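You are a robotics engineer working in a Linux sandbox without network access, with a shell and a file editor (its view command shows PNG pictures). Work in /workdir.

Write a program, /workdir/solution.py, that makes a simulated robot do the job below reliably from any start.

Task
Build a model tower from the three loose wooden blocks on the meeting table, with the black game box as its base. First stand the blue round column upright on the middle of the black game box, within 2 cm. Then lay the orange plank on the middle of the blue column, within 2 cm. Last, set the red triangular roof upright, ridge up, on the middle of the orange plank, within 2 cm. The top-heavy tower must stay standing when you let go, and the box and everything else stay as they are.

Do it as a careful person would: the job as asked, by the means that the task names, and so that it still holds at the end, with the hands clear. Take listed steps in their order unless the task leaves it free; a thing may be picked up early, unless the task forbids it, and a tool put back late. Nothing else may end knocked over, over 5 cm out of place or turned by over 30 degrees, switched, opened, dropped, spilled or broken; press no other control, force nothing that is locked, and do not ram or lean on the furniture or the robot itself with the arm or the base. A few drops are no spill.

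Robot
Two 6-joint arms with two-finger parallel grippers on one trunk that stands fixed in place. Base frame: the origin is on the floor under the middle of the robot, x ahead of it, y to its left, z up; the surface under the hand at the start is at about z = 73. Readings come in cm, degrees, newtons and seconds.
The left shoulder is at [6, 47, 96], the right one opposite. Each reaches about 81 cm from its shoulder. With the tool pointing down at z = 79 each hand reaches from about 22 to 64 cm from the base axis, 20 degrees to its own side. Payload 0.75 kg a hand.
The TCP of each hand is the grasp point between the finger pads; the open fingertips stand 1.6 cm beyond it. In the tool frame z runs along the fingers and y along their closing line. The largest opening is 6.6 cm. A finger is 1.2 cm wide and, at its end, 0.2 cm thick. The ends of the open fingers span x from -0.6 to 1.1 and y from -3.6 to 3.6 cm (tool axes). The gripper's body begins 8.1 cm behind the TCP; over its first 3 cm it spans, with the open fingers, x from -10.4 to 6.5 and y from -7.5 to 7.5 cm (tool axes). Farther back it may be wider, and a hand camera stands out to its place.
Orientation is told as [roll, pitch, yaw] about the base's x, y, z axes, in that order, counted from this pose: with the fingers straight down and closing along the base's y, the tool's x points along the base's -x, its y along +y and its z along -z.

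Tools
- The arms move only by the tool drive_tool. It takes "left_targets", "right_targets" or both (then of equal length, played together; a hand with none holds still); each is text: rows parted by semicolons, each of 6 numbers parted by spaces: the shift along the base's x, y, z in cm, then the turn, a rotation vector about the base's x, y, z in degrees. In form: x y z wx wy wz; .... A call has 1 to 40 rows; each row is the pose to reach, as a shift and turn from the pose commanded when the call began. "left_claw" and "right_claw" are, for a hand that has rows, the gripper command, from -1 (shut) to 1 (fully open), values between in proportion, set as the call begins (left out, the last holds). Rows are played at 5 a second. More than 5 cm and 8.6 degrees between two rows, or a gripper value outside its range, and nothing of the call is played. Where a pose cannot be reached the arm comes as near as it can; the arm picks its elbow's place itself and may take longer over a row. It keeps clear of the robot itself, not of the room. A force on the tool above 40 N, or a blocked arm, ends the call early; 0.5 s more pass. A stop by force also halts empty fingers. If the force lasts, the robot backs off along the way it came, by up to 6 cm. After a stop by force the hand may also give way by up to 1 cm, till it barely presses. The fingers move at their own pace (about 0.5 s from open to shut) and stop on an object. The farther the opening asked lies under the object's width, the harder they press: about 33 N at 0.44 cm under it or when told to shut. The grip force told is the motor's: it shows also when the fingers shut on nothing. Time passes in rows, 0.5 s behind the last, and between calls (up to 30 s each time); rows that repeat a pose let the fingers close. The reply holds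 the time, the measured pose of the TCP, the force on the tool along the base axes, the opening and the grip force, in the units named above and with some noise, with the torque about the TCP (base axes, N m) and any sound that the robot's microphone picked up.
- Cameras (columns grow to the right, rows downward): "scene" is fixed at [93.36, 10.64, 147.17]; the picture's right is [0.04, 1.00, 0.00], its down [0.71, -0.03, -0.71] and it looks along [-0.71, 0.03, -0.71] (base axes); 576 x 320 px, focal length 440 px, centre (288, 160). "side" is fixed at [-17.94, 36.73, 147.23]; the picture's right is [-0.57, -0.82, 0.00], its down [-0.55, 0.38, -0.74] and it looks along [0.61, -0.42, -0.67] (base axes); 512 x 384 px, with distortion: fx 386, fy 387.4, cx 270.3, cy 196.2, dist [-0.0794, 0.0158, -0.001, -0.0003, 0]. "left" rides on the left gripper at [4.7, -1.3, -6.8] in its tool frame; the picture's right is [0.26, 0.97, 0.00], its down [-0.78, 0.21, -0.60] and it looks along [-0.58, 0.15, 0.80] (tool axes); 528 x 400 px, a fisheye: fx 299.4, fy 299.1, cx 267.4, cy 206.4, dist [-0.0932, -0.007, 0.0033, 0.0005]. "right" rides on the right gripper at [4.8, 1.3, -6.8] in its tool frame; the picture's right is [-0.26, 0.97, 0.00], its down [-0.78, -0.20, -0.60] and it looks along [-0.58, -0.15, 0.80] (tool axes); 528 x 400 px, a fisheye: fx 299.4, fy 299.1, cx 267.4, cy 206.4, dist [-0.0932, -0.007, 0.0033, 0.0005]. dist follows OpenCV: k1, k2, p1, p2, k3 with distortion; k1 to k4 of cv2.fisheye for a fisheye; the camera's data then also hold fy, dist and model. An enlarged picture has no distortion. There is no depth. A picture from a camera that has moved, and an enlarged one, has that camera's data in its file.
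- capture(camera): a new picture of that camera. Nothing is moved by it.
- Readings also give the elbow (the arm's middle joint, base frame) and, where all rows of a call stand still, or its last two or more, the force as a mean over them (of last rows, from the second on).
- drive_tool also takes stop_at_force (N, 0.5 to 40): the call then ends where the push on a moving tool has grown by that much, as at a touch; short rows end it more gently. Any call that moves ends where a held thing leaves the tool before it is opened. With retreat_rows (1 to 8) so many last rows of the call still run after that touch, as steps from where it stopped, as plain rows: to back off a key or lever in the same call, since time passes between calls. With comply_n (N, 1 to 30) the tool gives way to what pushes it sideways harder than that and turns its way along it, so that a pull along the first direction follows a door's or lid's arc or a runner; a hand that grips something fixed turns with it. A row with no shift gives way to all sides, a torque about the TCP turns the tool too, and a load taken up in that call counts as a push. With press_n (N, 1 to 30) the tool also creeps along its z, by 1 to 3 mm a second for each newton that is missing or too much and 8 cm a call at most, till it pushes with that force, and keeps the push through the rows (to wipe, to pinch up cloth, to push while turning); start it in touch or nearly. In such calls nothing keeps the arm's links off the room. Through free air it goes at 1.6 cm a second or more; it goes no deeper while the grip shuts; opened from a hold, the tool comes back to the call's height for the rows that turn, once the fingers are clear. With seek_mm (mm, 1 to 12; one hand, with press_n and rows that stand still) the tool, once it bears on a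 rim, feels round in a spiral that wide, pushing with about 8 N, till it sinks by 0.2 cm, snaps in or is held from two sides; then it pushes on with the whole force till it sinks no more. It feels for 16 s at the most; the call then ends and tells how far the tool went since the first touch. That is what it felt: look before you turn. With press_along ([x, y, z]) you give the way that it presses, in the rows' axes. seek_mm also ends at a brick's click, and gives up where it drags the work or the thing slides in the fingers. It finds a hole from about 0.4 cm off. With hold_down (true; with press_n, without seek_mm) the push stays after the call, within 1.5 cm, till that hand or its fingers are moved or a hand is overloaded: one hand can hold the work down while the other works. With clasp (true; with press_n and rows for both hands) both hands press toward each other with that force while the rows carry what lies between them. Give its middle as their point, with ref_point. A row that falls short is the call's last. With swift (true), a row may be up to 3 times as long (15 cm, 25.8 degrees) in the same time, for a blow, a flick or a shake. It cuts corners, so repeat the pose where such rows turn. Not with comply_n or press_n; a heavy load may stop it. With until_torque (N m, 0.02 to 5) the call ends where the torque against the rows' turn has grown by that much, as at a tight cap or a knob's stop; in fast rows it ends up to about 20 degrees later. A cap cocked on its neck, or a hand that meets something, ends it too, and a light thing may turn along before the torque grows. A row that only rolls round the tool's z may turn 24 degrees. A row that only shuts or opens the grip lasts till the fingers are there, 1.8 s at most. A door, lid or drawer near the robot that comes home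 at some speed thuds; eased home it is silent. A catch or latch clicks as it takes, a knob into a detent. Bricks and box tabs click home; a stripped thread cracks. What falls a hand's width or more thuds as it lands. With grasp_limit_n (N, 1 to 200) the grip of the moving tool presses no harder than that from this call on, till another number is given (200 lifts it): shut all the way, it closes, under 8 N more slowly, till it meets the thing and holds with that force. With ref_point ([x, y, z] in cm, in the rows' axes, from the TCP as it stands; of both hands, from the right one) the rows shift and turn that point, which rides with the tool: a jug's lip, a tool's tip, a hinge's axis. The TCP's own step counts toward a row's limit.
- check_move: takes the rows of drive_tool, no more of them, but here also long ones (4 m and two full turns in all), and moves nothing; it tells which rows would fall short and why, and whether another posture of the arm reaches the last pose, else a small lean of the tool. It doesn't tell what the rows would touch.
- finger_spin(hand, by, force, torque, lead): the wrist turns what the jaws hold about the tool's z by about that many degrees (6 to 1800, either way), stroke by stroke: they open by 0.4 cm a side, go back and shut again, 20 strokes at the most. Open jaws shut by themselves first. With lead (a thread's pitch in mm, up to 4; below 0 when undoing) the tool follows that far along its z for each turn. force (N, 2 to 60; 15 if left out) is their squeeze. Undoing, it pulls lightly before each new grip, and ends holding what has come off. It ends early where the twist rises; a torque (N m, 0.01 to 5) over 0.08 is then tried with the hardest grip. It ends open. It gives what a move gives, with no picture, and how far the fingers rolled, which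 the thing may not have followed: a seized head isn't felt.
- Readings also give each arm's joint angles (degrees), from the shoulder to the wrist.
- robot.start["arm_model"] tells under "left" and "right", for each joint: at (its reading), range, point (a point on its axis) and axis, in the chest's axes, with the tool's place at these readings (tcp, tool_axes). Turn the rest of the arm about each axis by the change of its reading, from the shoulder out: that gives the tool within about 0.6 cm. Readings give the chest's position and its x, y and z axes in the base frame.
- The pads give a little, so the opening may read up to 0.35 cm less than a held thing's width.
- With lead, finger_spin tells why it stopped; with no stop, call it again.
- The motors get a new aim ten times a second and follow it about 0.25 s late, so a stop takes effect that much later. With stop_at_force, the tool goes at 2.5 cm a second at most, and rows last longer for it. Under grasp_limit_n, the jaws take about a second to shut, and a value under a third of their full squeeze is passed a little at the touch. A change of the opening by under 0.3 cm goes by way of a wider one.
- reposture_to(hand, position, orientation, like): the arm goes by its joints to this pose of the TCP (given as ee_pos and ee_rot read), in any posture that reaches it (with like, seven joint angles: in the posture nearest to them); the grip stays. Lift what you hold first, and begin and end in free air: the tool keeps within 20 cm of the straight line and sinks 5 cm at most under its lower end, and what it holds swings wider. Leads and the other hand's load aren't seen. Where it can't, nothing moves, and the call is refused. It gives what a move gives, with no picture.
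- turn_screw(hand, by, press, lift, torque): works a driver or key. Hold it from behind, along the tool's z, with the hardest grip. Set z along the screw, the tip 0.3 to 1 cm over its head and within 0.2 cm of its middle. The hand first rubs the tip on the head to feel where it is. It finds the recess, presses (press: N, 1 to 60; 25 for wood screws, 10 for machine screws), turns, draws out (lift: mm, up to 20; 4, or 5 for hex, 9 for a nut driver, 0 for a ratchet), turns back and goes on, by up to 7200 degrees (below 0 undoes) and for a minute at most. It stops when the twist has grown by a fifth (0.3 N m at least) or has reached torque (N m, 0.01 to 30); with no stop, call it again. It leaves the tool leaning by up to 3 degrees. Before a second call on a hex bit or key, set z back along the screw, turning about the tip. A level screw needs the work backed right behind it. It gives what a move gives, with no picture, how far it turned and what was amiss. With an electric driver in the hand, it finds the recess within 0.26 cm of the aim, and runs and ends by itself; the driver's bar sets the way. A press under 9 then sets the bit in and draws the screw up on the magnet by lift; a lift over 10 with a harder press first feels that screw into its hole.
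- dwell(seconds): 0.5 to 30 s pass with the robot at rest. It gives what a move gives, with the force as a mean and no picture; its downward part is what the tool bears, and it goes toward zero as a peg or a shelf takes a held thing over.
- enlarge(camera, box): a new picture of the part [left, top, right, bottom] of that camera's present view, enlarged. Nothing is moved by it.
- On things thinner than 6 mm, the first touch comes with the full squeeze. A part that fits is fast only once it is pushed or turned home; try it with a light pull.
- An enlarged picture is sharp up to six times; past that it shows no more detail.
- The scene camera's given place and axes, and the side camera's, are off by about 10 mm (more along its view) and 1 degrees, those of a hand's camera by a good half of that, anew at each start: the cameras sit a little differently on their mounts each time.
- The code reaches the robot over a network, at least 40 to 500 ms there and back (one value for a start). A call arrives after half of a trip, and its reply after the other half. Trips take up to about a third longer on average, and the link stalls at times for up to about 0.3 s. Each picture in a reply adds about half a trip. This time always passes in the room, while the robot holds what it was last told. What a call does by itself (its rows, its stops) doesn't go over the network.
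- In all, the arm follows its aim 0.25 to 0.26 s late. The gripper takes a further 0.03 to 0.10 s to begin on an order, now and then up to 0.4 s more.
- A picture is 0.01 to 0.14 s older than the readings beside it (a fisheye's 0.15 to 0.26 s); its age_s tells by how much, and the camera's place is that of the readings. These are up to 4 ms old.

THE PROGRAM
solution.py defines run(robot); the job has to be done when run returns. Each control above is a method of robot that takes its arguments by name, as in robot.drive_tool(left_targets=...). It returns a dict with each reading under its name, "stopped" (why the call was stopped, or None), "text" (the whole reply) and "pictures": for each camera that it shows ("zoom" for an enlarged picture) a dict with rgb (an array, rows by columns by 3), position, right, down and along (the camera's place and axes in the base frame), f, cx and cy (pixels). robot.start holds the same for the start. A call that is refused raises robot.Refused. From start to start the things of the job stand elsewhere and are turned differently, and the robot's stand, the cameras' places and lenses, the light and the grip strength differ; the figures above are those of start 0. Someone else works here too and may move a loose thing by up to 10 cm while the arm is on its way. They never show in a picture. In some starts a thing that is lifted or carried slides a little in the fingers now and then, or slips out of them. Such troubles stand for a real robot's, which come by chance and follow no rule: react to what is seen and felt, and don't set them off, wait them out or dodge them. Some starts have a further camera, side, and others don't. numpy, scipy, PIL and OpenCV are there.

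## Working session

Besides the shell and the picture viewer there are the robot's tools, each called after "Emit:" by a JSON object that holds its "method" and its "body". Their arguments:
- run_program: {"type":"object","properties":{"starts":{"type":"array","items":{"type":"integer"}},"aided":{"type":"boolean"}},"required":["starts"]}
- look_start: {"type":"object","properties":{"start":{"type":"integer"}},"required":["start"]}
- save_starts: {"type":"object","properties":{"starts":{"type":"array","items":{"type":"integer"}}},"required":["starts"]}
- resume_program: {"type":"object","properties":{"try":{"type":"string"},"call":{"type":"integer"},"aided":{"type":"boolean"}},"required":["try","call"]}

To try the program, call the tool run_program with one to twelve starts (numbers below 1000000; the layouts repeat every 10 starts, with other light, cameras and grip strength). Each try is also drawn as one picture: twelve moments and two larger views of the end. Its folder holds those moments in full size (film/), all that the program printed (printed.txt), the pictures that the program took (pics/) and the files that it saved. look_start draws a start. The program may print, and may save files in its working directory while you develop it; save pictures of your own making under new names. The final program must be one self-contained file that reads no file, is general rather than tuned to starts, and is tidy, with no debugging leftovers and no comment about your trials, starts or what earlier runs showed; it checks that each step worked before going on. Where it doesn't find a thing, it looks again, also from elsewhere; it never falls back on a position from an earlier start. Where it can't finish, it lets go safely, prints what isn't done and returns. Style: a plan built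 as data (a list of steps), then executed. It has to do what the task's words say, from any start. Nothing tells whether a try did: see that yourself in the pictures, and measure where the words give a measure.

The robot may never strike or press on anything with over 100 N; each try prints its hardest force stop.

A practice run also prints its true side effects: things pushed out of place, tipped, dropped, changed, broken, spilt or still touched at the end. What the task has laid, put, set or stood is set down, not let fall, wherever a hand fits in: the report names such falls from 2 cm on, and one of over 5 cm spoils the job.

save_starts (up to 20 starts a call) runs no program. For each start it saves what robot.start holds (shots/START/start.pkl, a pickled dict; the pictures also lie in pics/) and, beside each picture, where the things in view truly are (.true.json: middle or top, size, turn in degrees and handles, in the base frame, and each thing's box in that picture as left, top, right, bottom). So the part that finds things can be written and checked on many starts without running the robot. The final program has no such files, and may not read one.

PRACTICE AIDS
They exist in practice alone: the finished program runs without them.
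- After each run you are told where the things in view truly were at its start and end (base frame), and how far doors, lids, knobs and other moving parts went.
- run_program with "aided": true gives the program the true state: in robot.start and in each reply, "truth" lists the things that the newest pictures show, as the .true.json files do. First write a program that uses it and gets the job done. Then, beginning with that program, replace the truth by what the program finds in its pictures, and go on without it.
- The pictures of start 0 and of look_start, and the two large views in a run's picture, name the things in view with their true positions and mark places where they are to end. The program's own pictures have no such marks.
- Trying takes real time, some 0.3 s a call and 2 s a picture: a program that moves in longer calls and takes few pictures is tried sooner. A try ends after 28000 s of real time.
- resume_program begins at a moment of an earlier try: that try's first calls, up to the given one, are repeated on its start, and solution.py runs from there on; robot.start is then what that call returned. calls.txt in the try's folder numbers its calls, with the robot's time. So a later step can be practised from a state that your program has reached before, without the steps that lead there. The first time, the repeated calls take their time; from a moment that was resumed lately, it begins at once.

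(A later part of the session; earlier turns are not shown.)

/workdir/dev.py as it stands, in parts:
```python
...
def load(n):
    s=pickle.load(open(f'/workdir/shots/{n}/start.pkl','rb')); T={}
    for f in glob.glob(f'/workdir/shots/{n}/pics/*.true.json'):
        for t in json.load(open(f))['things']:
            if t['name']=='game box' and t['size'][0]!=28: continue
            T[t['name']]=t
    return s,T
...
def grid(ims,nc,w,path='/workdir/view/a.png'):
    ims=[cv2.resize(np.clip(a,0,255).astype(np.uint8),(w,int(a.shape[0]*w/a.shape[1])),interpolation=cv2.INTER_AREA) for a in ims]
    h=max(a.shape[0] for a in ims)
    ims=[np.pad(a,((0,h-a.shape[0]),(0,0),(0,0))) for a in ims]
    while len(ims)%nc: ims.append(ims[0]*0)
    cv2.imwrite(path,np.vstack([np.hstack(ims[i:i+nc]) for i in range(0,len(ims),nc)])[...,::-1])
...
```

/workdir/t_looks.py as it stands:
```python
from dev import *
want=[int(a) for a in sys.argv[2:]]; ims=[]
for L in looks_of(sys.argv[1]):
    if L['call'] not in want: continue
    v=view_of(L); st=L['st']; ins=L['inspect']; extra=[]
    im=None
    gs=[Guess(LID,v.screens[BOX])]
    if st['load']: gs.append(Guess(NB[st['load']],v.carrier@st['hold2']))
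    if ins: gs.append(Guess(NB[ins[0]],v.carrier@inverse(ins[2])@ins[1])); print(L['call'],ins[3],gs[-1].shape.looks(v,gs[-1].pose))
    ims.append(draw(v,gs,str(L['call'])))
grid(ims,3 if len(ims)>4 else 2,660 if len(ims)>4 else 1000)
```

```bash
cd /workdir && cat src/p8_job.py
```

```text
# ---------------------------------------------------------------- looking

HAND_SLACK = (0.6, 0.6, 0.6, 2.0, 2.0, 3.0)
CAMERA_SLACK = (0.7, 0.7, 0.7, 0.6, 0.6, 0.6)
HOLD_SLACK = (0.8, 0.3, 0.8, 4.0, 15.0, 10.0)


class Scene:
    """What is known of the things on the table, and the ways to look at them."""

    def __init__(self, robot, hands):
        self.robot, self.hands = robot, hands
        self.poses = {PLATE: np.eye(4)}     # of all that is known and in no hand
        self.room = Room()
        self.cameras = {name: told_pose(picture) for name, picture in robot.start["pictures"].items()
                        if name not in ("left", "right")}
        self.decoys = {block: [] for block in LOOSE}

    def survey(self, pictures=None):
        """Looks for the box and the blocks with all cameras."""
        views = {}
        for name, camera in self.cameras.items():
            views[name] = View((pictures or self.robot.capture(camera=name)["pictures"])[name], camera)
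        for hand in self.hands:
            picture = pictures[hand.side] if pictures else hand.capture()
            if len(hand.mounts) < 3 and hand.opening > FULLY_OPEN - 0.2:
                hand.calibrate(picture)
            views[hand.side] = hand.view(picture)
        slacks = {name: CAMERA_SLACK if name in self.cameras else HAND_SLACK for name in views}
        if BOX in self.poses:
            for name, view in views.items():
                self._align(view, slacks[name])
        elif not self._find_box(views, slacks):
            return
        self.cameras = {name: views[name].carrier for name in self.cameras}
        for hand in self.hands:
            hand.learn(views[hand.side].carrier)
        for view in views.values():
            view.screens = self.poses
        for block in reversed(LOOSE):
            if not any(hand.load is block for hand in self.hands) and not self._bears_load(block):
                believed = self.poses.pop(block, None)
                frame = find_block(list(views.values()), block, self.poses[BOX], believed, self.decoys[block])
                if frame is not None:
                    self.poses[block] = frame
        for view in views.values():
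            self.room.add(view)

    def look(self, hand):
        """A picture of a hand's camera, and whether the lid in it has told where the hand is."""
        picture = hand.capture()
        view = hand.view(picture)
        if hand.load:
            self._find_load(hand, picture)
            view.held = hand.load, hand.hold
        aligned = self._align(view, HAND_SLACK)
        hand.learn(view.carrier)
        return view, aligned

    def inspect(self, hand, block, view_slack=None):
        """Takes a close look at a block, and says whether it lies about where it was believed to."""
        view, aligned = self.look(hand)
        slack = view_slack or (FIRM if aligned else HAND_SLACK)
        frames = [self.poses[block]]
        for radius, turns in ((0.7, ()), (2.8, (-24, -12, 12, 24))):
            frames += [moved(frames[0], [0, 0, 0, 0, 0, turn]) for turn in turns if not block.stands_round(frames[0])]
            sighting = sight(view, block, frames, radius, slack)
            if sighting.credit > 0.7:
                break
        self.last_sighting = sighting
        if sighting.credit < 0.45:
            return False
        self.poses[block] = sighting.pose
        hand.learn(sighting.carrier)
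        return True

    def offset(self, block, base):
        """How far a block stands from the middle of a base; infinite unless it is upright on it."""
        if block not in self.poses or base not in self.poses:
            return np.inf
        foot, top = self.poses[block][:3, 3], apply(self.poses[base], base.height * UP)
        upright = tilt_of(self.poses[block][:3, 2]) < 10 and abs(foot[2] - top[2]) < 0.5
        return norm(foot[:2] - top[:2]) if upright else np.inf

    def _bears_load(self, block):
        return any(self.offset(other, block) < 3 and (other is not block) for other in LOOSE)

    def _find_box(self, views, slacks):
        """Finds the lid, and aligns the views that show it with the mean of what they tell."""
        for view in views.values():
            view.screens = self.poses
        found = [(view, guess.pose) for name, view in views.items() if (guess := find_lid(view, slacks[name]))]
        if not found:
            return False
        first = found[0][1]
        self.poses[BOX] = moved(first, np.mean([step_between(first, lid) for _, lid in found], 0))
        for view, lid in found:
            view.carrier = self.poses[BOX] @ inverse(lid) @ view.carrier
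        return True

    def _align(self, view, slack):
        """Corrects a view's place by the lid's print, or the box's place if that has been moved."""
        view.screens, told, lid = self.poses, view.carrier, self.poses[BOX]
        if len(LID.edges(view, lid, 3).points) < 30:
            return False
        guess = self.last_lid = Guess(LID, lid)
        fit(view, [guess], slack, narrowing(1.5 * view.scale(lid[:3, 3]))[:-1] + (5, 3, 3))
        if guess.found >= 25 and guess.support >= 0.6:
            return True
        view.carrier = told
        guess = find_lid(view, slack, lid[:3, 3], 32)
        if guess is None:
            return False
        step = step_between(lid, guess.pose)
        if norm(step[:3]) < 2.5 and norm(step[3:]) < 7:
            view.carrier = lid @ inverse(guess.pose) @ view.carrier
        else:
            print("The box has been moved.")
            for block, frame in self.poses.items():
                if block is not PLATE and frame[2, 3] > LID_Z - 0.5:
                    self.poses[block] = guess.pose @ inverse(lid) @ frame
        return True

    def _find_load(self, hand, picture):
        """Fits the held block, which may have slid or swung between the fingers."""
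        block, view = hand.load, View(picture, np.eye(4), hand.mount)
        Fingers(hand.opening).cover(view)
        slips = sorted(product((0, -0.9, 0.9), (0, -0.9, 0.9), (0, -20, 20)), key=np.count_nonzero)
        fits = []
        for ahead, out, swing in slips:
            start = pose(PINCH + [ahead, 0, out], rot([0, swing, 0])) @ pose(-PINCH) @ hand.hold
            fits.append(Guess(Centred(block), start @ pose(block.middle), HOLD_SLACK))
            fit(view, fits[-1:], reaches=(30, 20, 14, 10, 6, 4, 3))
            if fits[-1].support > 0.75:
                break
        best = self.last_load = max(fits, key=lambda guess: guess.support)
        if best.support < 0.4:
            raise Trouble(f"the {block.name} can't be made out between the fingers")
        hand.hold = best.pose @ pose(-block.middle)


class Centred:
    """A block with its frame in its middle."""

    def __init__(self, block):
        self.block = block

    def edges(self, view, frame, reach):
        return self.block.edges(view, frame @ pose(-self.block.middle), reach)


# ---------------------------------------------------------------- the job

@dataclass(frozen=True)
class Step:
    text: str
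    block: Block
    base: Block


PLAN = [Step("stand the blue column on the middle of the black game box", COLUMN, BOX),
        Step("lay the orange plank on the middle of the blue column", PLANK, COLUMN),
        Step("set the red roof, ridge up, on the middle of the orange plank", ROOF, PLANK)]
ROUNDS = 24
# where a hand looks from when a thing isn't found: fingertips, facing and lean, as for the left hand
LOOKOUTS = [((33, 20, 99), -25, 0), ((33, 14, 97), -70, -25), ((36, 26, 99), 15, -15), ((42, 14, 97), -20, 20)]


class Builder:
    """Carries out the steps of a plan."""

    def __init__(self, robot):
        self.hands = [Hand(robot, "left"), Hand(robot, "right")]
        self.scene = Scene(robot, self.hands)
        self.poses = self.scene.poses
        self.planner = Planner(self.hands, self.poses, self.scene.room)
        self.scene.survey(robot.start["pictures"])

    def open_steps(self, plan):
        """The steps from the first on whose block does not stand well on its base."""
        for index, step in enumerate(plan):
            loaded = index + 1 < len(plan) and self.scene.offset(plan[index + 1].block, step.block) < 3
            if self.scene.offset(step.block, step.base) > (2.0 if loaded else 1.3):
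                return plan[index:]
        return []

    def advance(self, step):
        """Does one carry toward a step: of its block, or of another that is in the way."""
        hand = next((hand for hand in self.hands if hand.load), None)
        spot = None
        if hand is None:
            self.seek(step.block)
            stray = self._stray(step)
            leg = self.planner.next_leg(stray, None) if stray else self.planner.next_leg(step.block, step.base)
            self.take(leg)
            hand, spot = leg.hand, leg.spot
        if spot is not None:
            self.put(hand, None, hand.load.alike(spot))
        elif hand.load is not step.block or not self.put(hand, step.base, *self.planner.places(step.block, step.base)):
            self.put_aside(hand)

    def seek(self, block):
        """Makes sure that the box and a block are known, looking from ever more places."""
        for hand, lookout in [(None, None)] + [(hand, lookout) for lookout in LOOKOUTS for hand in self.hands]:
            if BOX in self.poses and block in self.poses:
                return
            if hand is None:
                self.withdraw()
            else:
                (x, y, z), yaw, lean = lookout
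                goal = hand_pose([x, y * hand.sign, z], yaw * hand.sign, lean)
                if BOX in self.poses and self.planner.cost(hand, goal[None])[0] > 2:
                    continue
                self.travel(hand, goal)
            self.scene.survey()
        if BOX not in self.poses or block not in self.poses:
            raise Trouble(f"the {block.name if BOX in self.poses else BOX.name} is nowhere to be seen")

    def take(self, leg):
        hand, block = leg.hand, leg.block
        planned = self.poses[block]
        self.travel(hand, planned @ leg.grip @ STAND_OFF)
        for back in (3.0, 0.0, 0.0, 0.0):
            if not self.scene.inspect(hand, block, HAND_SLACK):
                self.scene.decoys[block].append(self.poses.pop(block))
                hand.follow(np.array([hand.pose, moved(planned @ leg.grip @ STAND_OFF, 3 * UP)]))
                raise Trouble(f"the {block.name} is not where it was seen")
            change = step_between(planned, self.poses[block])
            if norm(change[:3]) > 2.5 or norm(change[3:]) > 15:
                raise Trouble(f"the {block.name} lies elsewhere than planned for")
            goal = self.poses[block] @ leg.grip @ pose(-back * UP)
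            if not back and norm(apply(goal, PINCH) - apply(hand.pose, PINCH)) < 0.35:
                break
            hand.ease(goal)
        hand.shut()
        if not block.width - 0.7 < hand.opening < 6.2:
            self.poses.pop(block)
            hand.release()
            hand.follow(np.array([hand.pose, hand.pose @ STAND_OFF]))
            raise Trouble(f"the fingers did not close on the {block.name}")
        hand.load, hand.hold = block, inverse(hand.pose) @ self.poses.pop(block)
        self.scene.look(hand)

    def put(self, hand, base, frames, frame_cost=0.0):
        """Sets the held block down in one of these poses; says whether any could be reached."""
        block = hand.load
        for _ in range(3):
            frame = self.planner.best_place(hand, frames, frame_cost)
            if frame is None:
                return False
            lid = self.poses[BOX]
            self.travel(hand, moved(frame @ inverse(hand.hold), HOVER * UP))
            if self._lower(hand, frame, base is not None):
                break
            if base is not None:
                frames = self.poses[BOX] @ inverse(lid) @ frames
        else:
            raise Trouble(f"the {block.name} could not be brought over its place")
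        landed = hand.pose @ hand.hold
        self.poses[block] = block.resting(0, [*apply(landed, block.middle)[:2], apply(frame, block.corners)[:, 2].min()],
                                          bearing(landed[:3, 0]))
        hand.release()
        hand.follow(np.array([hand.pose, hand.pose @ STAND_OFF]))
        if not self.scene.inspect(hand, block):
            self.withdraw()
            self.scene.survey()
        return True

    def put_aside(self, hand):
        frames = self.planner.aside(hand.load)
        far = norm(frames[:, :3, 3] - hand.pose[:3, 3])
        if not self.put(hand, None, frames, 0.05 * far + 5.0 * (frames[:, 2, 2] < 0.9)):
            raise Trouble(f"there is no place to put the {hand.load.name} down")

    def _lower(self, hand, frame, on_tower):
        """Steers the held block onto a pose till it touches; False if it has to come anew."""
        block, lid, anchored = hand.load, self.poses[BOX], not on_tower
        for _ in range(6):
            anchored |= self.scene.look(hand)[1]
            goal, now = frame @ inverse(hand.hold), hand.pose @ hand.hold
            miss = norm((apply(frame, block.middle) - apply(now, block.middle))[:2])
            gap = apply(now, block.corners)[:, 2].min() - apply(frame, block.corners)[:, 2].min()
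            tilt = tilt_of(now[:3, :3] @ frame[2, :3])
            self.last_lower = miss, gap, tilt
            if not anchored or self.poses[BOX] is not lid or miss > 3 or tilt > 12 or (gap < 0.25 and miss > 0.6):
                return False
            if gap < 0.8 and (miss < 0.35 and tilt < 3 or gap < 0.25):
                break
            hand.ease(moved(goal, (1.5 if gap > 2.2 or miss > 1 else 0.5) * UP))
        else:
            if gap > 0.8 or miss > 0.8:
                return False
        hand.touch_down(gap)
        return True

    def _stray(self, step):
        """Another block that lies in the way of the tower."""
        built = [earlier.block for earlier in PLAN[:PLAN.index(step) + 1]]
        return next((block for block in LOOSE if block not in built and block in self.poses
                     and norm(self.poses[block][:2, 3] - self.poses[BOX][:2, 3]) < 8), None)

    def travel(self, hand, goal):
        for other in self.hands:
            if other is not hand:
                self.park(other)
        hand.follow(self.planner.route(hand, goal))

    def park(self, hand):
        if not hand.parked:
            stands = np.array([hand_pose([25, y * hand.sign, 101], -55 * hand.sign, 0) for y in (38, 34, 30)])
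            hand.follow(self.planner.route(hand, stands[np.argmin(self.planner.cost(hand, stands) + [0, 0.5, 1])]))
            hand.parked = True

    def withdraw(self):
        for hand in self.hands:
            self.park(hand)

    def recover(self):
        """After trouble: a hand that has lost its block opens."""
        for hand in self.hands:
            if hand.load and hand.opening < 1.5:
                hand.release()


def run(robot):
    builder = Builder(robot)
    for _ in range(ROUNDS):
        try:
            if not builder.open_steps(PLAN):
                builder.withdraw()
                builder.scene.survey()
            steps = builder.open_steps(PLAN)
            if not steps:
                break
            builder.advance(steps[0])
        except Trouble as trouble:
            print(f"Trouble: {trouble}.")
            builder.recover()
    for step in builder.open_steps(PLAN):
        print(f"Not done: {step.text}.")
```

```bash
cd /workdir && head -120 runs/005_start0/printed.txt | cut -c1-230; ls runs/005_start0 runs/005_start0/film
```

```text
  0 survey {'me box': ([44.3, 0.8, 77.0], 138, 0), 'd roof': ([25.7, -12.5, 73.0], 42, 0), ' plank': ([50.1, 17.8, 73.0], 44, 0), 'column': ([42.9, 24.2, 73.0], 0, 0)}
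  0 LEG blue column left cost 0.2 skew 0 [42.9 24.2 75.5] yaw -80 lean 22 d 38.7 q [-38.  31.  89.] 
  0   route r worst 1.0 top 101
  1   route l worst 0.9 top 96
  4    look l aligned True 336/385 roll 6.0 off [ 0.3 -0.4 -0.4  1.8 -0.   0.1] 
  4      inspect blue column True credit 0.72 shown 1.00 pinch [-0.78  4.17 11.22] err [-0.22 -0.09 -0.  ] tilt 0.0/0
 11      eased, miss [-0.01 -0.04 -0.01  0.07 -0.07 -0.42]
 13    look l aligned True 307/361 roll 6.8 off [ 0.2 -0.5 -0.3  1.5  0.3 -0.1] 
 13      inspect blue column True credit 0.59 shown 1.00 pinch [-0.33  0.85  5.21] err [-0.14  0.06 -0.  ] tilt 0.0/0
 16      eased, miss [-0.02  0.03  0.07 -0.17 -0.18 -0.08]
 18    look l aligned True 219/356 roll 6.9 off [ 0.2 -0.5 -0.4  1.4  0.6 -0.2] 
 18      inspect blue column True credit 0.51 shown 1.00 pinch [-0.   -0.12  2.37] err [-0.11  0.12 -0.  ] tilt 0.0/0
 19    shut 3.44
 21    look l aligned True 180/271 roll 6.9 off [ 0.2 -0.5 -0.3  1.3  0.6 -0.2] load 0.54 w 3.44 mid [0.45 0.01 0.93] err [-0.11  0.16  0.06] tilt 1.2/0
 21   place [44.3  0.7 79.4] yaw -82 lean 24 d 53.4 q [-19.  47.  47.]
 21   route l worst 0.1 top 83
 24    look l aligned True 179/189 roll 5.8 off [-0.4 -0.8 -0.2  0.5 -1.   0.5] load 0.78 w 3.44 mid [0.45 0.02 0.94] err [-0.09  0.11  0.08] tilt 1.3/2
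 32      eased, miss [-0.09 -0.03  0.07 -0.13 -0.02 -0.31]
 34    look l aligned True 140/174 roll 6.0 off [-0.4 -0.9 -0.3  0.7 -1.1  0.5] load 0.75 w 3.44 mid [0.44 0.02 0.94] err [-0.09 -0.01  0.02] tilt 0.4/1
 36      eased, miss [-0.05 -0.01 -0.04 -0.04  0.4  -0.07]
 38    look l aligned True 136/172 roll 6.0 off [-0.4 -0.9 -0.3  0.8 -1.1  0.5] load 0.75 w 3.44 mid [0.45 0.02 0.93] err [-0.11  0.01  0.05] tilt 0.5/2
 40    lowered True miss,gap,tilt [0.02 0.43 0.51] end [0.02 0.02 0.1 ]
 44    look l aligned True 238/252 roll 5.8 off [-0.2 -0.8 -0.2  1.2 -1.2  0.6] 
 44      inspect blue column True credit 0.77 shown 1.00 pinch [-0.97  4.73  9.27] err [-0.08 -0.02 -0.  ] tilt 0.0/0
 44   put True [0.03, inf, inf]
 44 LEG orange plank left cost 1.6 skew 0 [50.1 17.8 74. ] yaw 44 lean 15 d 52.0 q [ 18.  57. -93.] 
 44   route l worst 0.0 top 86
 47    look l aligned False - roll 5.8 off [-0.2 -0.8 -0.2  1.2 -1.2  0.6] 
 47      inspect orange plank True credit 0.77 shown 1.00 pinch [-3.03 -0.73 10.82] err [-1.18  0.34 -0.  ] tilt 0.0/0
 56      eased, miss [-0.08 -0.03  0.04  0.1   0.05 -0.37]
 58    look l aligned False - roll 5.8 off [-0.3 -0.8  0.1  1.4 -1.3  0.6] 
 58      inspect orange plank True credit 0.92 shown 1.00 pinch [-1.05  0.23  3.89] err [-0.8   0.33 -0.  ] tilt 0.0/0
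 65      eased, miss [-0.   -0.06  0.17 -0.05 -0.11 -0.24]
 67    look l aligned False - roll 5.8 off [-0.3 -0.9  0.2  2.  -2.2  0.6] 
 67      inspect orange plank False credit 0.42 shown 1.00 pinch [-0.01  0.14  0.84] err [-0.7  0.3 -0. ] tilt 0.0/0
Trouble: the orange plank is not where it was seen.
 68   route l worst 0.1 top 101
The box has been moved.
The box has been moved.
 75 survey {'me box': ([46.2, 0.4, 77.0], 137, 0), 'd roof': ([25.7, -12.5, 73.0], 42, 0), ' plank': ([50.1, 17.8, 73.0], 42, 0), 'column': ([46.2, 0.4, 77.0], -2, 0)}
 75 LEG orange plank left cost 1.9 skew 0 [50.1 17.8 74. ] yaw 42 lean 22 d 51.5 q [ 27.  56. -99.] 
 75   route l worst 0.1 top 104
 78    look l aligned False 0/40 roll 5.4 off [-0.3 -0.9  0.2  2.4 -2.   0.5] 
 78      inspect orange plank True credit 0.94 shown 1.00 pinch [-4.08 -0.73  9.99] err [-3.2  1.  -0. ] tilt 0.0/0
 85      eased, miss [-0.08 -0.07  0.01  0.2  -0.14 -0.06]
 87    look l aligned False - roll 5.7 off [-0.3 -1.   0.2  2.3 -2.5  0.4] 
 87      inspect orange plank True credit 0.75 shown 1.00 pinch [-1.1   0.31  3.72] err [-2.92  0.86 -0.  ] tilt 0.0/0
 90      eased, miss [-0.05  0.07  0.05  0.2  -0.14 -0.26]
 92    look l aligned False - roll 5.6 off [-0.3 -1.   0.2  2.  -2.6  0.3] 
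 92      inspect orange plank False credit 0.38 shown 0.93 pinch [-0.15 -0.01  0.93] err [-2.74  0.9  -0.  ] tilt 0.0/0
Trouble: the orange plank is not where it was seen.
 93   route l worst 0.1 top 101
The box has been moved.
The box has been moved.
100 survey {'me box': ([46.3, 0.2, 77.0], 137, 0), 'd roof': ([25.7, -12.5, 73.0], 42, 0), ' plank': ([52.3, 17.6, 73.0], 42, 0), 'column': ([46.3, 0.2, 77.0], -3, 0)}
100 LEG orange plank left cost 1.9 skew 0 [52.3 17.6 74. ] yaw 42 lean 22 d 53.4 q [ 26.  59. -96.] 
100   route l worst 0.1 top 104
103    look l aligned False - roll 5.7 off [-0.3 -1.   0.2  2.5 -2.2  0.2] 
103      inspect orange plank True credit 0.53 shown 1.00 pinch [-3.77 -2.52 10.16] err [-2.7   1.93 -0.  ] tilt 0.0/0
Trouble: the orange plank lies elsewhere than planned for.
103 LEG orange plank left cost 1.5 skew 0 [49.7 19.1 74. ] yaw -136 lean 23 d 54.3 q [-22.  71. 121.] 
103   route l worst 0.1 top 83
The box has been moved.
107    look l aligned True 41/216 roll 5.1 off [-0.3 -1.2 -0.3  4.4 -1.4 -1.2] 
107      inspect orange plank True credit 0.93 shown 1.00 pinch [5.55 1.33 9.19] err [ 0.35  0.82 -0.  ] tilt 0.0/0
118      eased, miss [-0.07 -0.05 -0.28  0.09  0.5  -0.08]
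120    look l aligned True 193/230 roll 5.9 off [-0.5 -1.2 -0.5  4.1 -0.9 -1.3] 
120      inspect orange plank True credit 0.98 shown 1.00 pinch [1.13 0.35 3.99] err [ 0.5   0.26 -0.  ] tilt 0.0/0
124      eased, miss [ 0.03 -0.05 -0.02 -0.18  0.08  0.07]
126    look l aligned True 128/230 roll 9.3 off [-0.6 -2.  -0.5  5.8 -0.5 -2.1] 
126      inspect orange plank False credit 0.25 shown 1.00 pinch [4.39 0.96 1.07] err [-1.45 -4.56 -0.  ] tilt 0.0/0
Trouble: the orange plank is not where it was seen.
127   route l worst 0.2 top 101
The box has been moved.
The box has been moved.
The box has been moved.
134 survey {'me box': ([46.4, 0.1, 77.0], 137, 0), 'd roof': ([25.7, -12.5, 73.0], 42, 0), 'column': ([46.4, 0.1, 77.0], -3, 0)}
134   route l worst 0.0 top 104
The box has been moved.
The box has been moved.
141 survey {'me box': ([46.6, 0.0, 77.0], 136, 0), 'd roof': ([25.7, -12.5, 73.0], 42, 0), ' plank': ([52.5, 17.2, 73.0], 43, 0), 'column': ([46.6, 0.0, 77.0], -3, 0)}
141 LEG orange plank left cost 2.1 skew 0 [52.5 17.2 74. ] yaw 43 lean 23 d 53.9 q [ 26.  60. -97.] 
141   route l worst 0.1 top 102
144    look l aligned False - roll 9.6 off [-0.6 -1.8  0.3  1.1 -2.5 -1.8] 
144      inspect orange plank True credit 0.80 shown 0.99 pinch [-1.78 -2.75 10.09] err [-3.93  0.58 -0.  ] tilt 0.0/0
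Trouble: the orange plank lies elsewhere than planned for.
144 LEG orange plank left cost 2.0 skew 0 [48.9 17.6 74. ] yaw -142 lean 22 d 54.9 q [-21.  73. 123.] 
144   route l worst 0.1 top 83
148    look l aligned False 39/217 roll 9.3 off [-0.5 -1.9  0.4  1.1 -2.8 -1.9] 
148      inspect orange plank True credit 0.71 shown 1.00 pinch [4.92 1.84 9.29] err [-3.47 -1.11  0.  ] tilt 0.0/0
155      eased, miss [ 0.05  0.03 -0.   -0.06 -0.12  0.16]
The box has been moved.
157    look l aligned True 56/187 roll 9.9 off [-0.6 -2.1 -0.8  1.8 -3.  -2.2] 
157      inspect orange plank True credit 0.96 shown 1.00 pinch [ 0.59 -0.08  3.51] err [-3.42  2.21 -0.  ] tilt 0.0/0
160      eased, miss [ 0.01  0.04 -0.03  0.35  0.05  0.23]
162    look l aligned False 113/278 roll 9.8 off [-0.5 -2.1 -0.6  2.2 -3.1 -2.3] 
162      inspect orange plank True credit 0.80 shown 1.00 pinch [-0.01 -0.05  0.98] err [-3.45  2.19 -0.  ] tilt 0.0/0
163    shut 3.92
165    look l aligned False 72/177 roll 9.6 off [-0.5 -2.1 -0.6  2.5 -2.8 -2.5] load 0.98 w 3.92 mid [0.35 0.03 0.96] err [-3.42  2.18 -0.01] tilt 2.2/0
165   place [39.  -0.1 82.9] yaw -98 lean 23 d 53.1 q [-22.  57.  59.]
165   route l worst 2.1 top 87
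Trouble: the left arm was stopped: stopped in row 18 (left hand): the held thing left the tool; the commanded pose is now the measured one.
167   route l worst 0.1 top 101
The box has been moved.
The box has been moved.
The box has been moved.
174 survey {'me box': ([46.7, -0.0, 77.0], 136, 0), 'd roof': ([26.7, -12.2, 73.0], 42, 0), ' plank': ([43.0, 13.9, 77.0], 65, 0), 'column': ([46.8, -0.0, 77.0], -3, 0)}
174 LEG orange plank left cost 1.4 skew 0 [43.  13.9 78. ] yaw -115 lean 30 d 47.7 q [-37.  56. 107.] 
174   route l worst 0.2 top 104
The box has been moved.
177    look l aligned True 39/263 roll 8.8 off [-0.5 -2.1 -0.8  2.8 -1.2 -3.4] 
177      inspect orange plank True credit 0.96 shown 1.00 pinch [ 7.85 -1.03  9.01] err [-0.79  0.39 -0.  ] tilt 0.0/0
Trouble: the orange plank lies elsewhere than planned for.
177 LEG orange plank left cost 1.1 skew 0 [40.  12.9 78. ] yaw -121 lean 22 d 46.9 q [-28.  54. 102.] 
177   route l worst 0.0 top 86
180    look l aligned True 162/183 roll 11.0 off [ 0.  -2.2 -0.8  3.  -0.5 -3.8] 
180      inspect orange plank True credit 0.94 shown 1.00 pinch [4.91 0.55 8.84] err [-0.43  0.25 -0.  ] tilt 0.0/0
190      eased, miss [ 0.09 -0.02  0.29 -0.07 -0.05  0.14]
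192    look l aligned True 116/153 roll 12.2 off [-0.1 -2.2 -0.6  3.7  1.  -4.6] 
192      inspect orange plank True credit 1.00 shown 1.00 pinch [0.93 0.56 3.63] err [-0.07  0.15 -0.  ] tilt 0.0/0
runs/005_start0:
calls.txt
film
film.png
log.pkl
pics
printed.txt
solution.py

runs/005_start0/film:
00_0s.png
01_35s.png
02_58s.png
03_75s.png
04_92s.png
05_136s.png
06_188s.png
07_222s.png
08_274s.png
09_322s.png
10_397s.png
11_459s.png
```

```bash
cd /workdir && cat > t_a.py <<'E'
from dev import *
log=pickle.load(open('runs/005_start0/log.pkl','rb'))
n=0; ims=[]
for e in log:
    if e[0]=='call':
        n+=1
        if e[1]=='capture' and 68<n<=75:
            p=e[3]['pictures'][e[2]['camera']]; print(n,e[2],p['position'],p['rgb'].shape); ims.append(p['rgb'])
grid(ims,2,900)
E
OMP_NUM_THREADS=1 python t_a.py; sed -n 60,80p runs/005_start0/calls.txt | cut -c1-200
```

```text
70 {'camera': 'scene'} [ 93.36  10.64 147.17] (320, 576, 3)
71 {'camera': 'side'} [-17.94  36.73 147.23] (384, 512, 3)
73 {'camera': 'left'} [ 22.09  41.54 111.27] (400, 528, 3)
75 {'camera': 'right'} [ 21.52 -40.83 111.95] (400, 528, 3)
60 81.2 s drive_tool
61 81.9 s drive_tool
62 82.7 s drive_tool
63 83.6 s drive_tool
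64 84.4 s drive_tool
65 85.1 s drive_tool
66 86.2 s dwell
67 86.2 s capture
68 88.0 s drive_tool
69 91.8 s drive_tool
70 91.8 s capture
71 91.9 s capture
72 93.0 s dwell
73 93.1 s capture
74 94.3 s dwell
75 94.4 s capture
76 121.8 s drive_tool
77 122.8 s dwell
78 122.9 s capture
79 124.3 s drive_tool
80 125.2 s drive_tool
```

View /workdir/view/a.png

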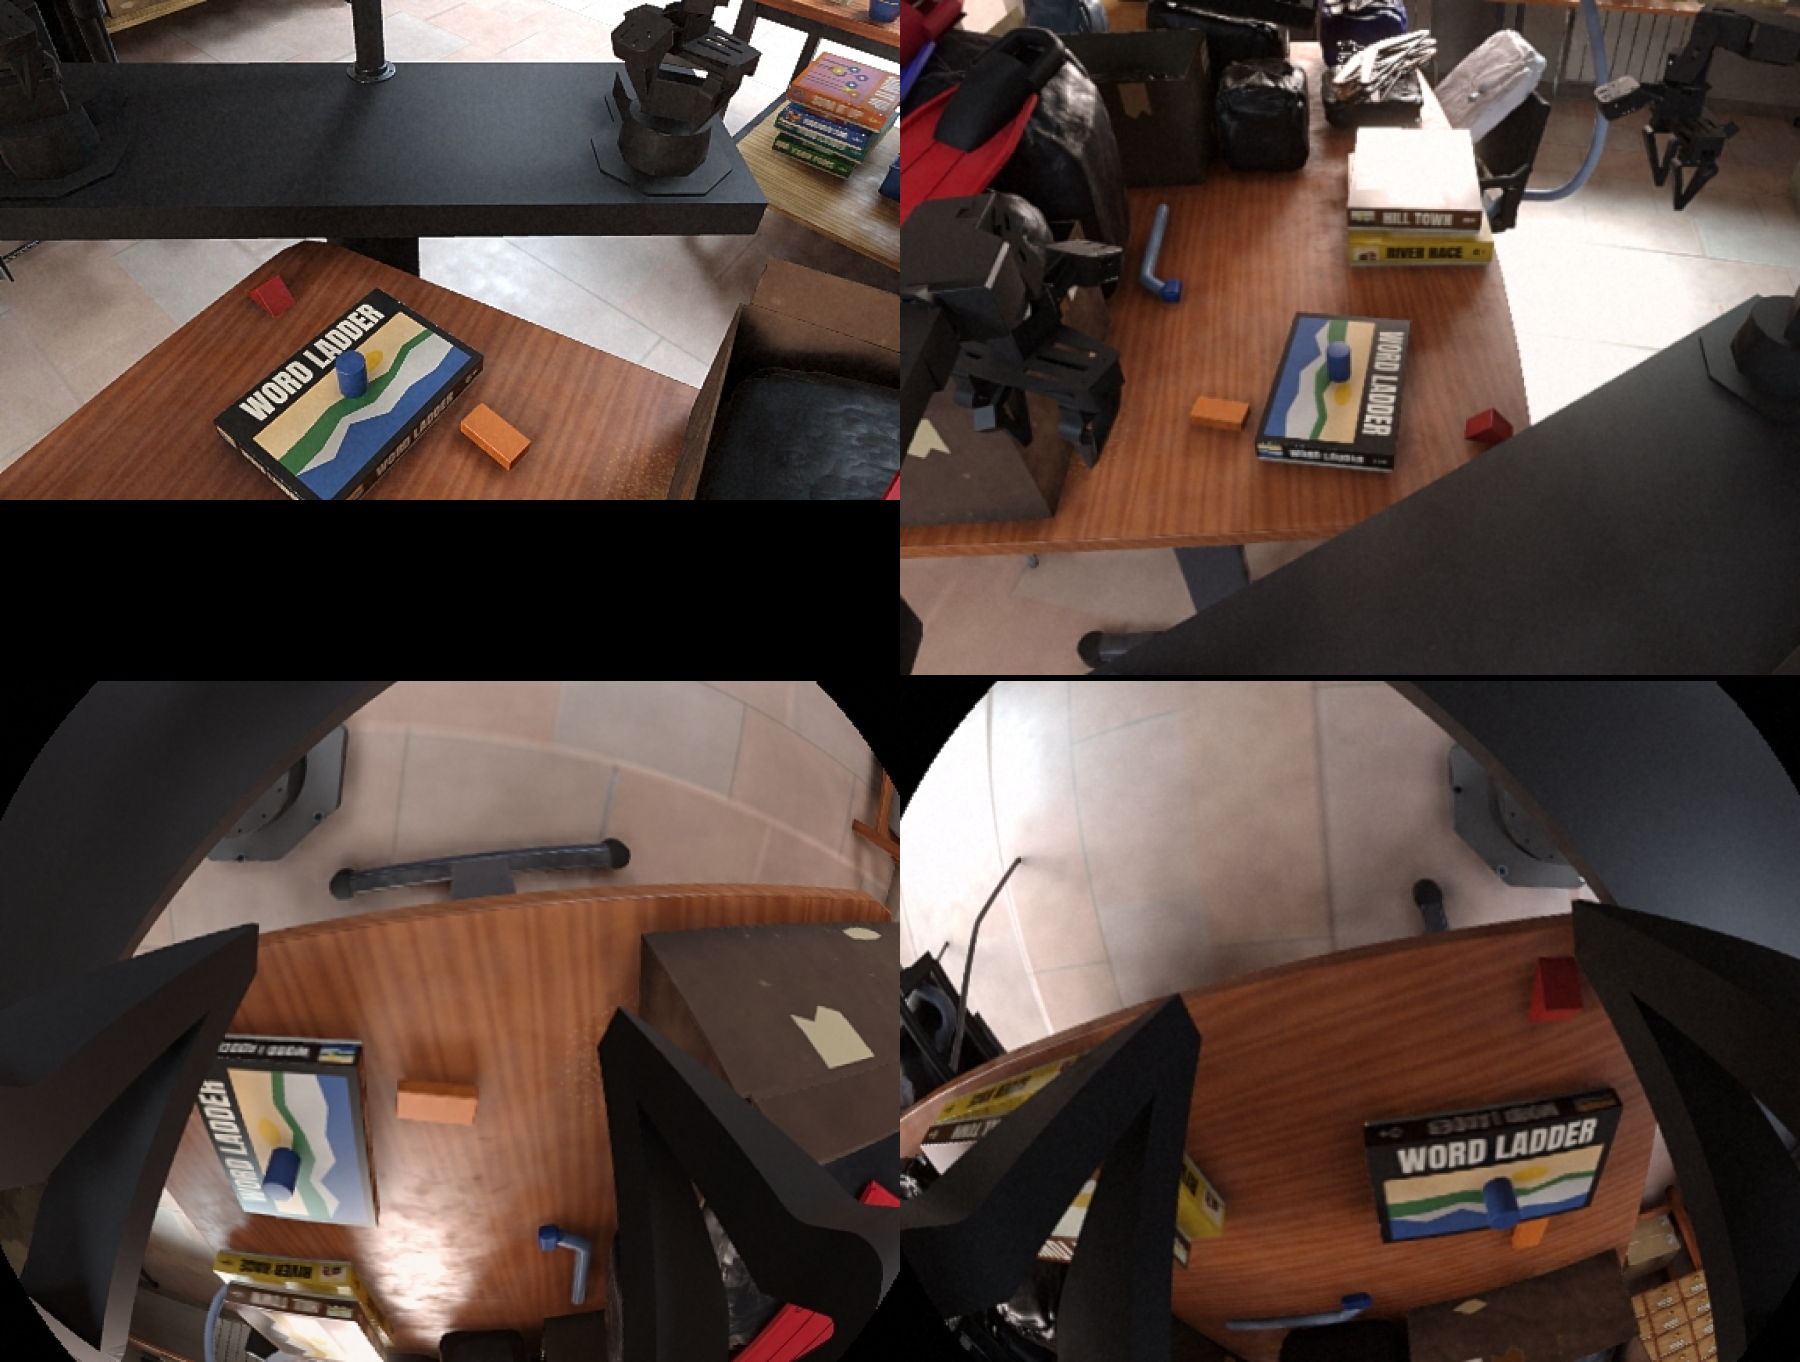

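```bash
cd /workdir && sed -n 120,175p runs/005_start0/printed.txt | cut -c1-200
```

```text
192      inspect orange plank True credit 1.00 shown 1.00 pinch [0.93 0.56 3.63] err [-0.07  0.15 -0.  ] tilt 0.0/0
198      eased, miss [ 0.01 -0.04  0.3  -0.09 -0.15 -0.11]
200    look l aligned True 86/107 roll 12.6 off [-0.3 -2.3 -0.5  3.8  1.5 -4.8] 
200      inspect orange plank True credit 0.98 shown 1.00 pinch [-0.11  0.26  0.73] err [-0.11  0.04 -0.  ] tilt 0.0/0
203      eased, miss [ 0.01 -0.04 -0.1   0.07 -0.16 -0.03]
205    look l aligned True 101/129 roll 12.8 off [-0.3 -2.3 -0.6  4.   1.5 -4.9] 
205      inspect orange plank True credit 1.00 shown 1.00 pinch [-0.05 -0.16  1.24] err [-0.14  0.03 -0.  ] tilt 0.0/0
206    shut 3.89
208    look l aligned True 73/100 roll 12.8 off [-0.3 -2.3 -0.5  4.2  1.5 -4.9] load 0.99 w 3.89 mid [0.48 0.03 1.29] err [-0.23  0.12  0.05] tilt 0.2/0
208   place [41.6 -1.5 83.2] yaw -72 lean 23 d 53.3 q [-11.  48.  27.]
208   route l worst 0.2 top 88
211    look l aligned False 6/50 roll 12.8 off [-0.3 -2.3 -0.5  4.2  1.5 -4.9] load 0.89 w 3.89 mid [0.46 0.05 1.25] err [ 2.66  1.07 -0.33] tilt 0.7/4
211    lowered False miss,gap,tilt [0.81 5.72 0.68] end [-0.41  0.7   5.77]
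211   place [41.6 -1.5 83.2] yaw -63 lean 21 d 53.5 q [-6. 49. 13.]
211   route l worst 0.0 top 89
214    look l aligned False 5/48 roll 12.8 off [-0.3 -2.3 -0.5  4.2  1.5 -4.9] load 0.79 w 3.89 mid [0.46 0.02 1.2 ] err [ 2.63  1.14 -0.42] tilt 0.5/4
214    lowered False miss,gap,tilt [0.81 5.84 0.47] end [-0.45  0.68  5.88]
214   place [41.6 -1.6 83.1] yaw -62 lean 21 d 53.6 q [-4. 49. 12.]
214   route l worst 0.0 top 89
217    look l aligned False 1/50 roll 12.8 off [-0.3 -2.3 -0.5  4.2  1.5 -4.9] load 0.83 w 3.89 mid [ 0.46 -0.    1.16] err [ 2.58  1.08 -0.42] tilt 0.7/3
217    lowered False miss,gap,tilt [0.8  5.84 0.73] end [-0.39  0.7   5.88]
Trouble: the orange plank could not be brought over its place.
217   place [41.7 -1.6 83.1] yaw -62 lean 20 d 53.9 q [-2. 51. 10.]
217   route l worst 0.0 top 89
220    look l aligned False 3/50 roll 12.8 off [-0.3 -2.3 -0.5  4.2  1.5 -4.9] load 0.81 w 3.89 mid [0.45 0.01 1.12] err [ 2.59  1.12 -0.36] tilt 0.4/2
220    lowered False miss,gap,tilt [0.84 5.91 0.43] end [-0.38  0.75  5.94]
220   place [41.7 -1.6 83.1] yaw -62 lean 19 d 54.2 q [-2. 52. 10.]
220   route l worst 0.0 top 89
223    look l aligned False 3/48 roll 12.8 off [-0.3 -2.3 -0.5  4.2  1.5 -4.9] load 0.83 w 3.89 mid [0.52 0.07 1.4 ] err [ 2.61  1.18 -0.7 ] tilt 6.4/1
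223    lowered False miss,gap,tilt [0.87 5.12 6.37] end [-0.34  0.8   5.6 ]
223   place [41.6 -1.5 83.3] yaw -63 lean 24 d 52.4 q [-7. 43. 15.]
223   route l worst 0.0 top 89
226    look l aligned False 5/48 roll 12.8 off [-0.3 -2.3 -0.5  4.2  1.5 -4.9] load 0.81 w 3.89 mid [0.51 0.05 1.39] err [ 2.69  1.14 -0.6 ] tilt 2.6/5
226    lowered False miss,gap,tilt [0.84 3.81 2.56] end [-0.49  0.68  4.  ]
Trouble: the orange plank could not be brought over its place.
226   place [41.6 -1.5 83.3] yaw -63 lean 24 d 52.5 q [-7. 44. 15.]
226   route l worst 0.0 top 87
229    look l aligned False 5/48 roll 12.8 off [-0.3 -2.3 -0.5  4.2  1.5 -4.9] load 0.84 w 3.89 mid [0.51 0.06 1.4 ] err [ 2.67  1.16 -0.58] tilt 2.5/5
229    lowered False miss,gap,tilt [0.87 3.83 2.54] end [-0.51  0.71  4.02]
229   place [41.6 -1.5 83.3] yaw -63 lean 24 d 52.4 q [-8. 44. 15.]
229   route l worst 0.0 top 87
232    look l aligned False 5/49 roll 12.8 off [-0.3 -2.3 -0.5  4.2  1.5 -4.9] load 0.82 w 3.89 mid [0.51 0.06 1.4 ] err [ 2.64  1.17 -0.64] tilt 2.6/5
232    lowered False miss,gap,tilt [0.9  3.87 2.56] end [-0.53  0.72  4.06]
232   place [41.6 -1.5 83.3] yaw -63 lean 24 d 52.5 q [-8. 44. 15.]
232   route l worst 0.0 top 87
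235    look l aligned False 5/47 roll 12.8 off [-0.3 -2.3 -0.5  4.2  1.5 -4.9] load 0.83 w 3.89 mid [0.51 0.06 1.4 ] err [ 2.66  1.16 -0.58] tilt 2.5/5
235    lowered False miss,gap,tilt [0.88 3.94 2.46] end [-0.51  0.71  4.12]
Trouble: the orange plank could not be brought over its place.
235   place [41.6 -1.5 83.3] yaw -63 lean 24 d 52.5 q [-8. 44. 15.]
235   route l worst 0.0 top 87
238    look l aligned False 5/47 roll 12.8 off [-0.3 -2.3 -0.5  4.2  1.5 -4.9] load 0.84 w 3.89 mid [0.51 0.06 1.4 ] err [ 2.74  1.16 -0.59] tilt 2.5/5
238    lowered False miss,gap,tilt [0.9  4.03 2.48] end [-0.54  0.72  4.21]
238   place [41.6 -1.5 83.3] yaw -63 lean 24 d 52.5 q [-8. 44. 15.]
238   route l worst 0.0 top 88
241    look l aligned False 4/51 roll 12.8 off [-0.3 -2.3 -0.5  4.2  1.5 -4.9] load 0.78 w 3.89 mid [0.45 0.02 1.16] err [ 2.68  1.15 -0.36] tilt 2.5/5
241    lowered False miss,gap,tilt [0.93 4.35 2.54] end [-0.59  0.72  4.54]
```

```bash
cd /workdir && OMP_NUM_THREADS=1 python t_looks.py 005 211 226 38 67
```

```text
67 0.41964698 (np.float64(1.0), np.float32(1.0), np.float32(0.76415604))
```

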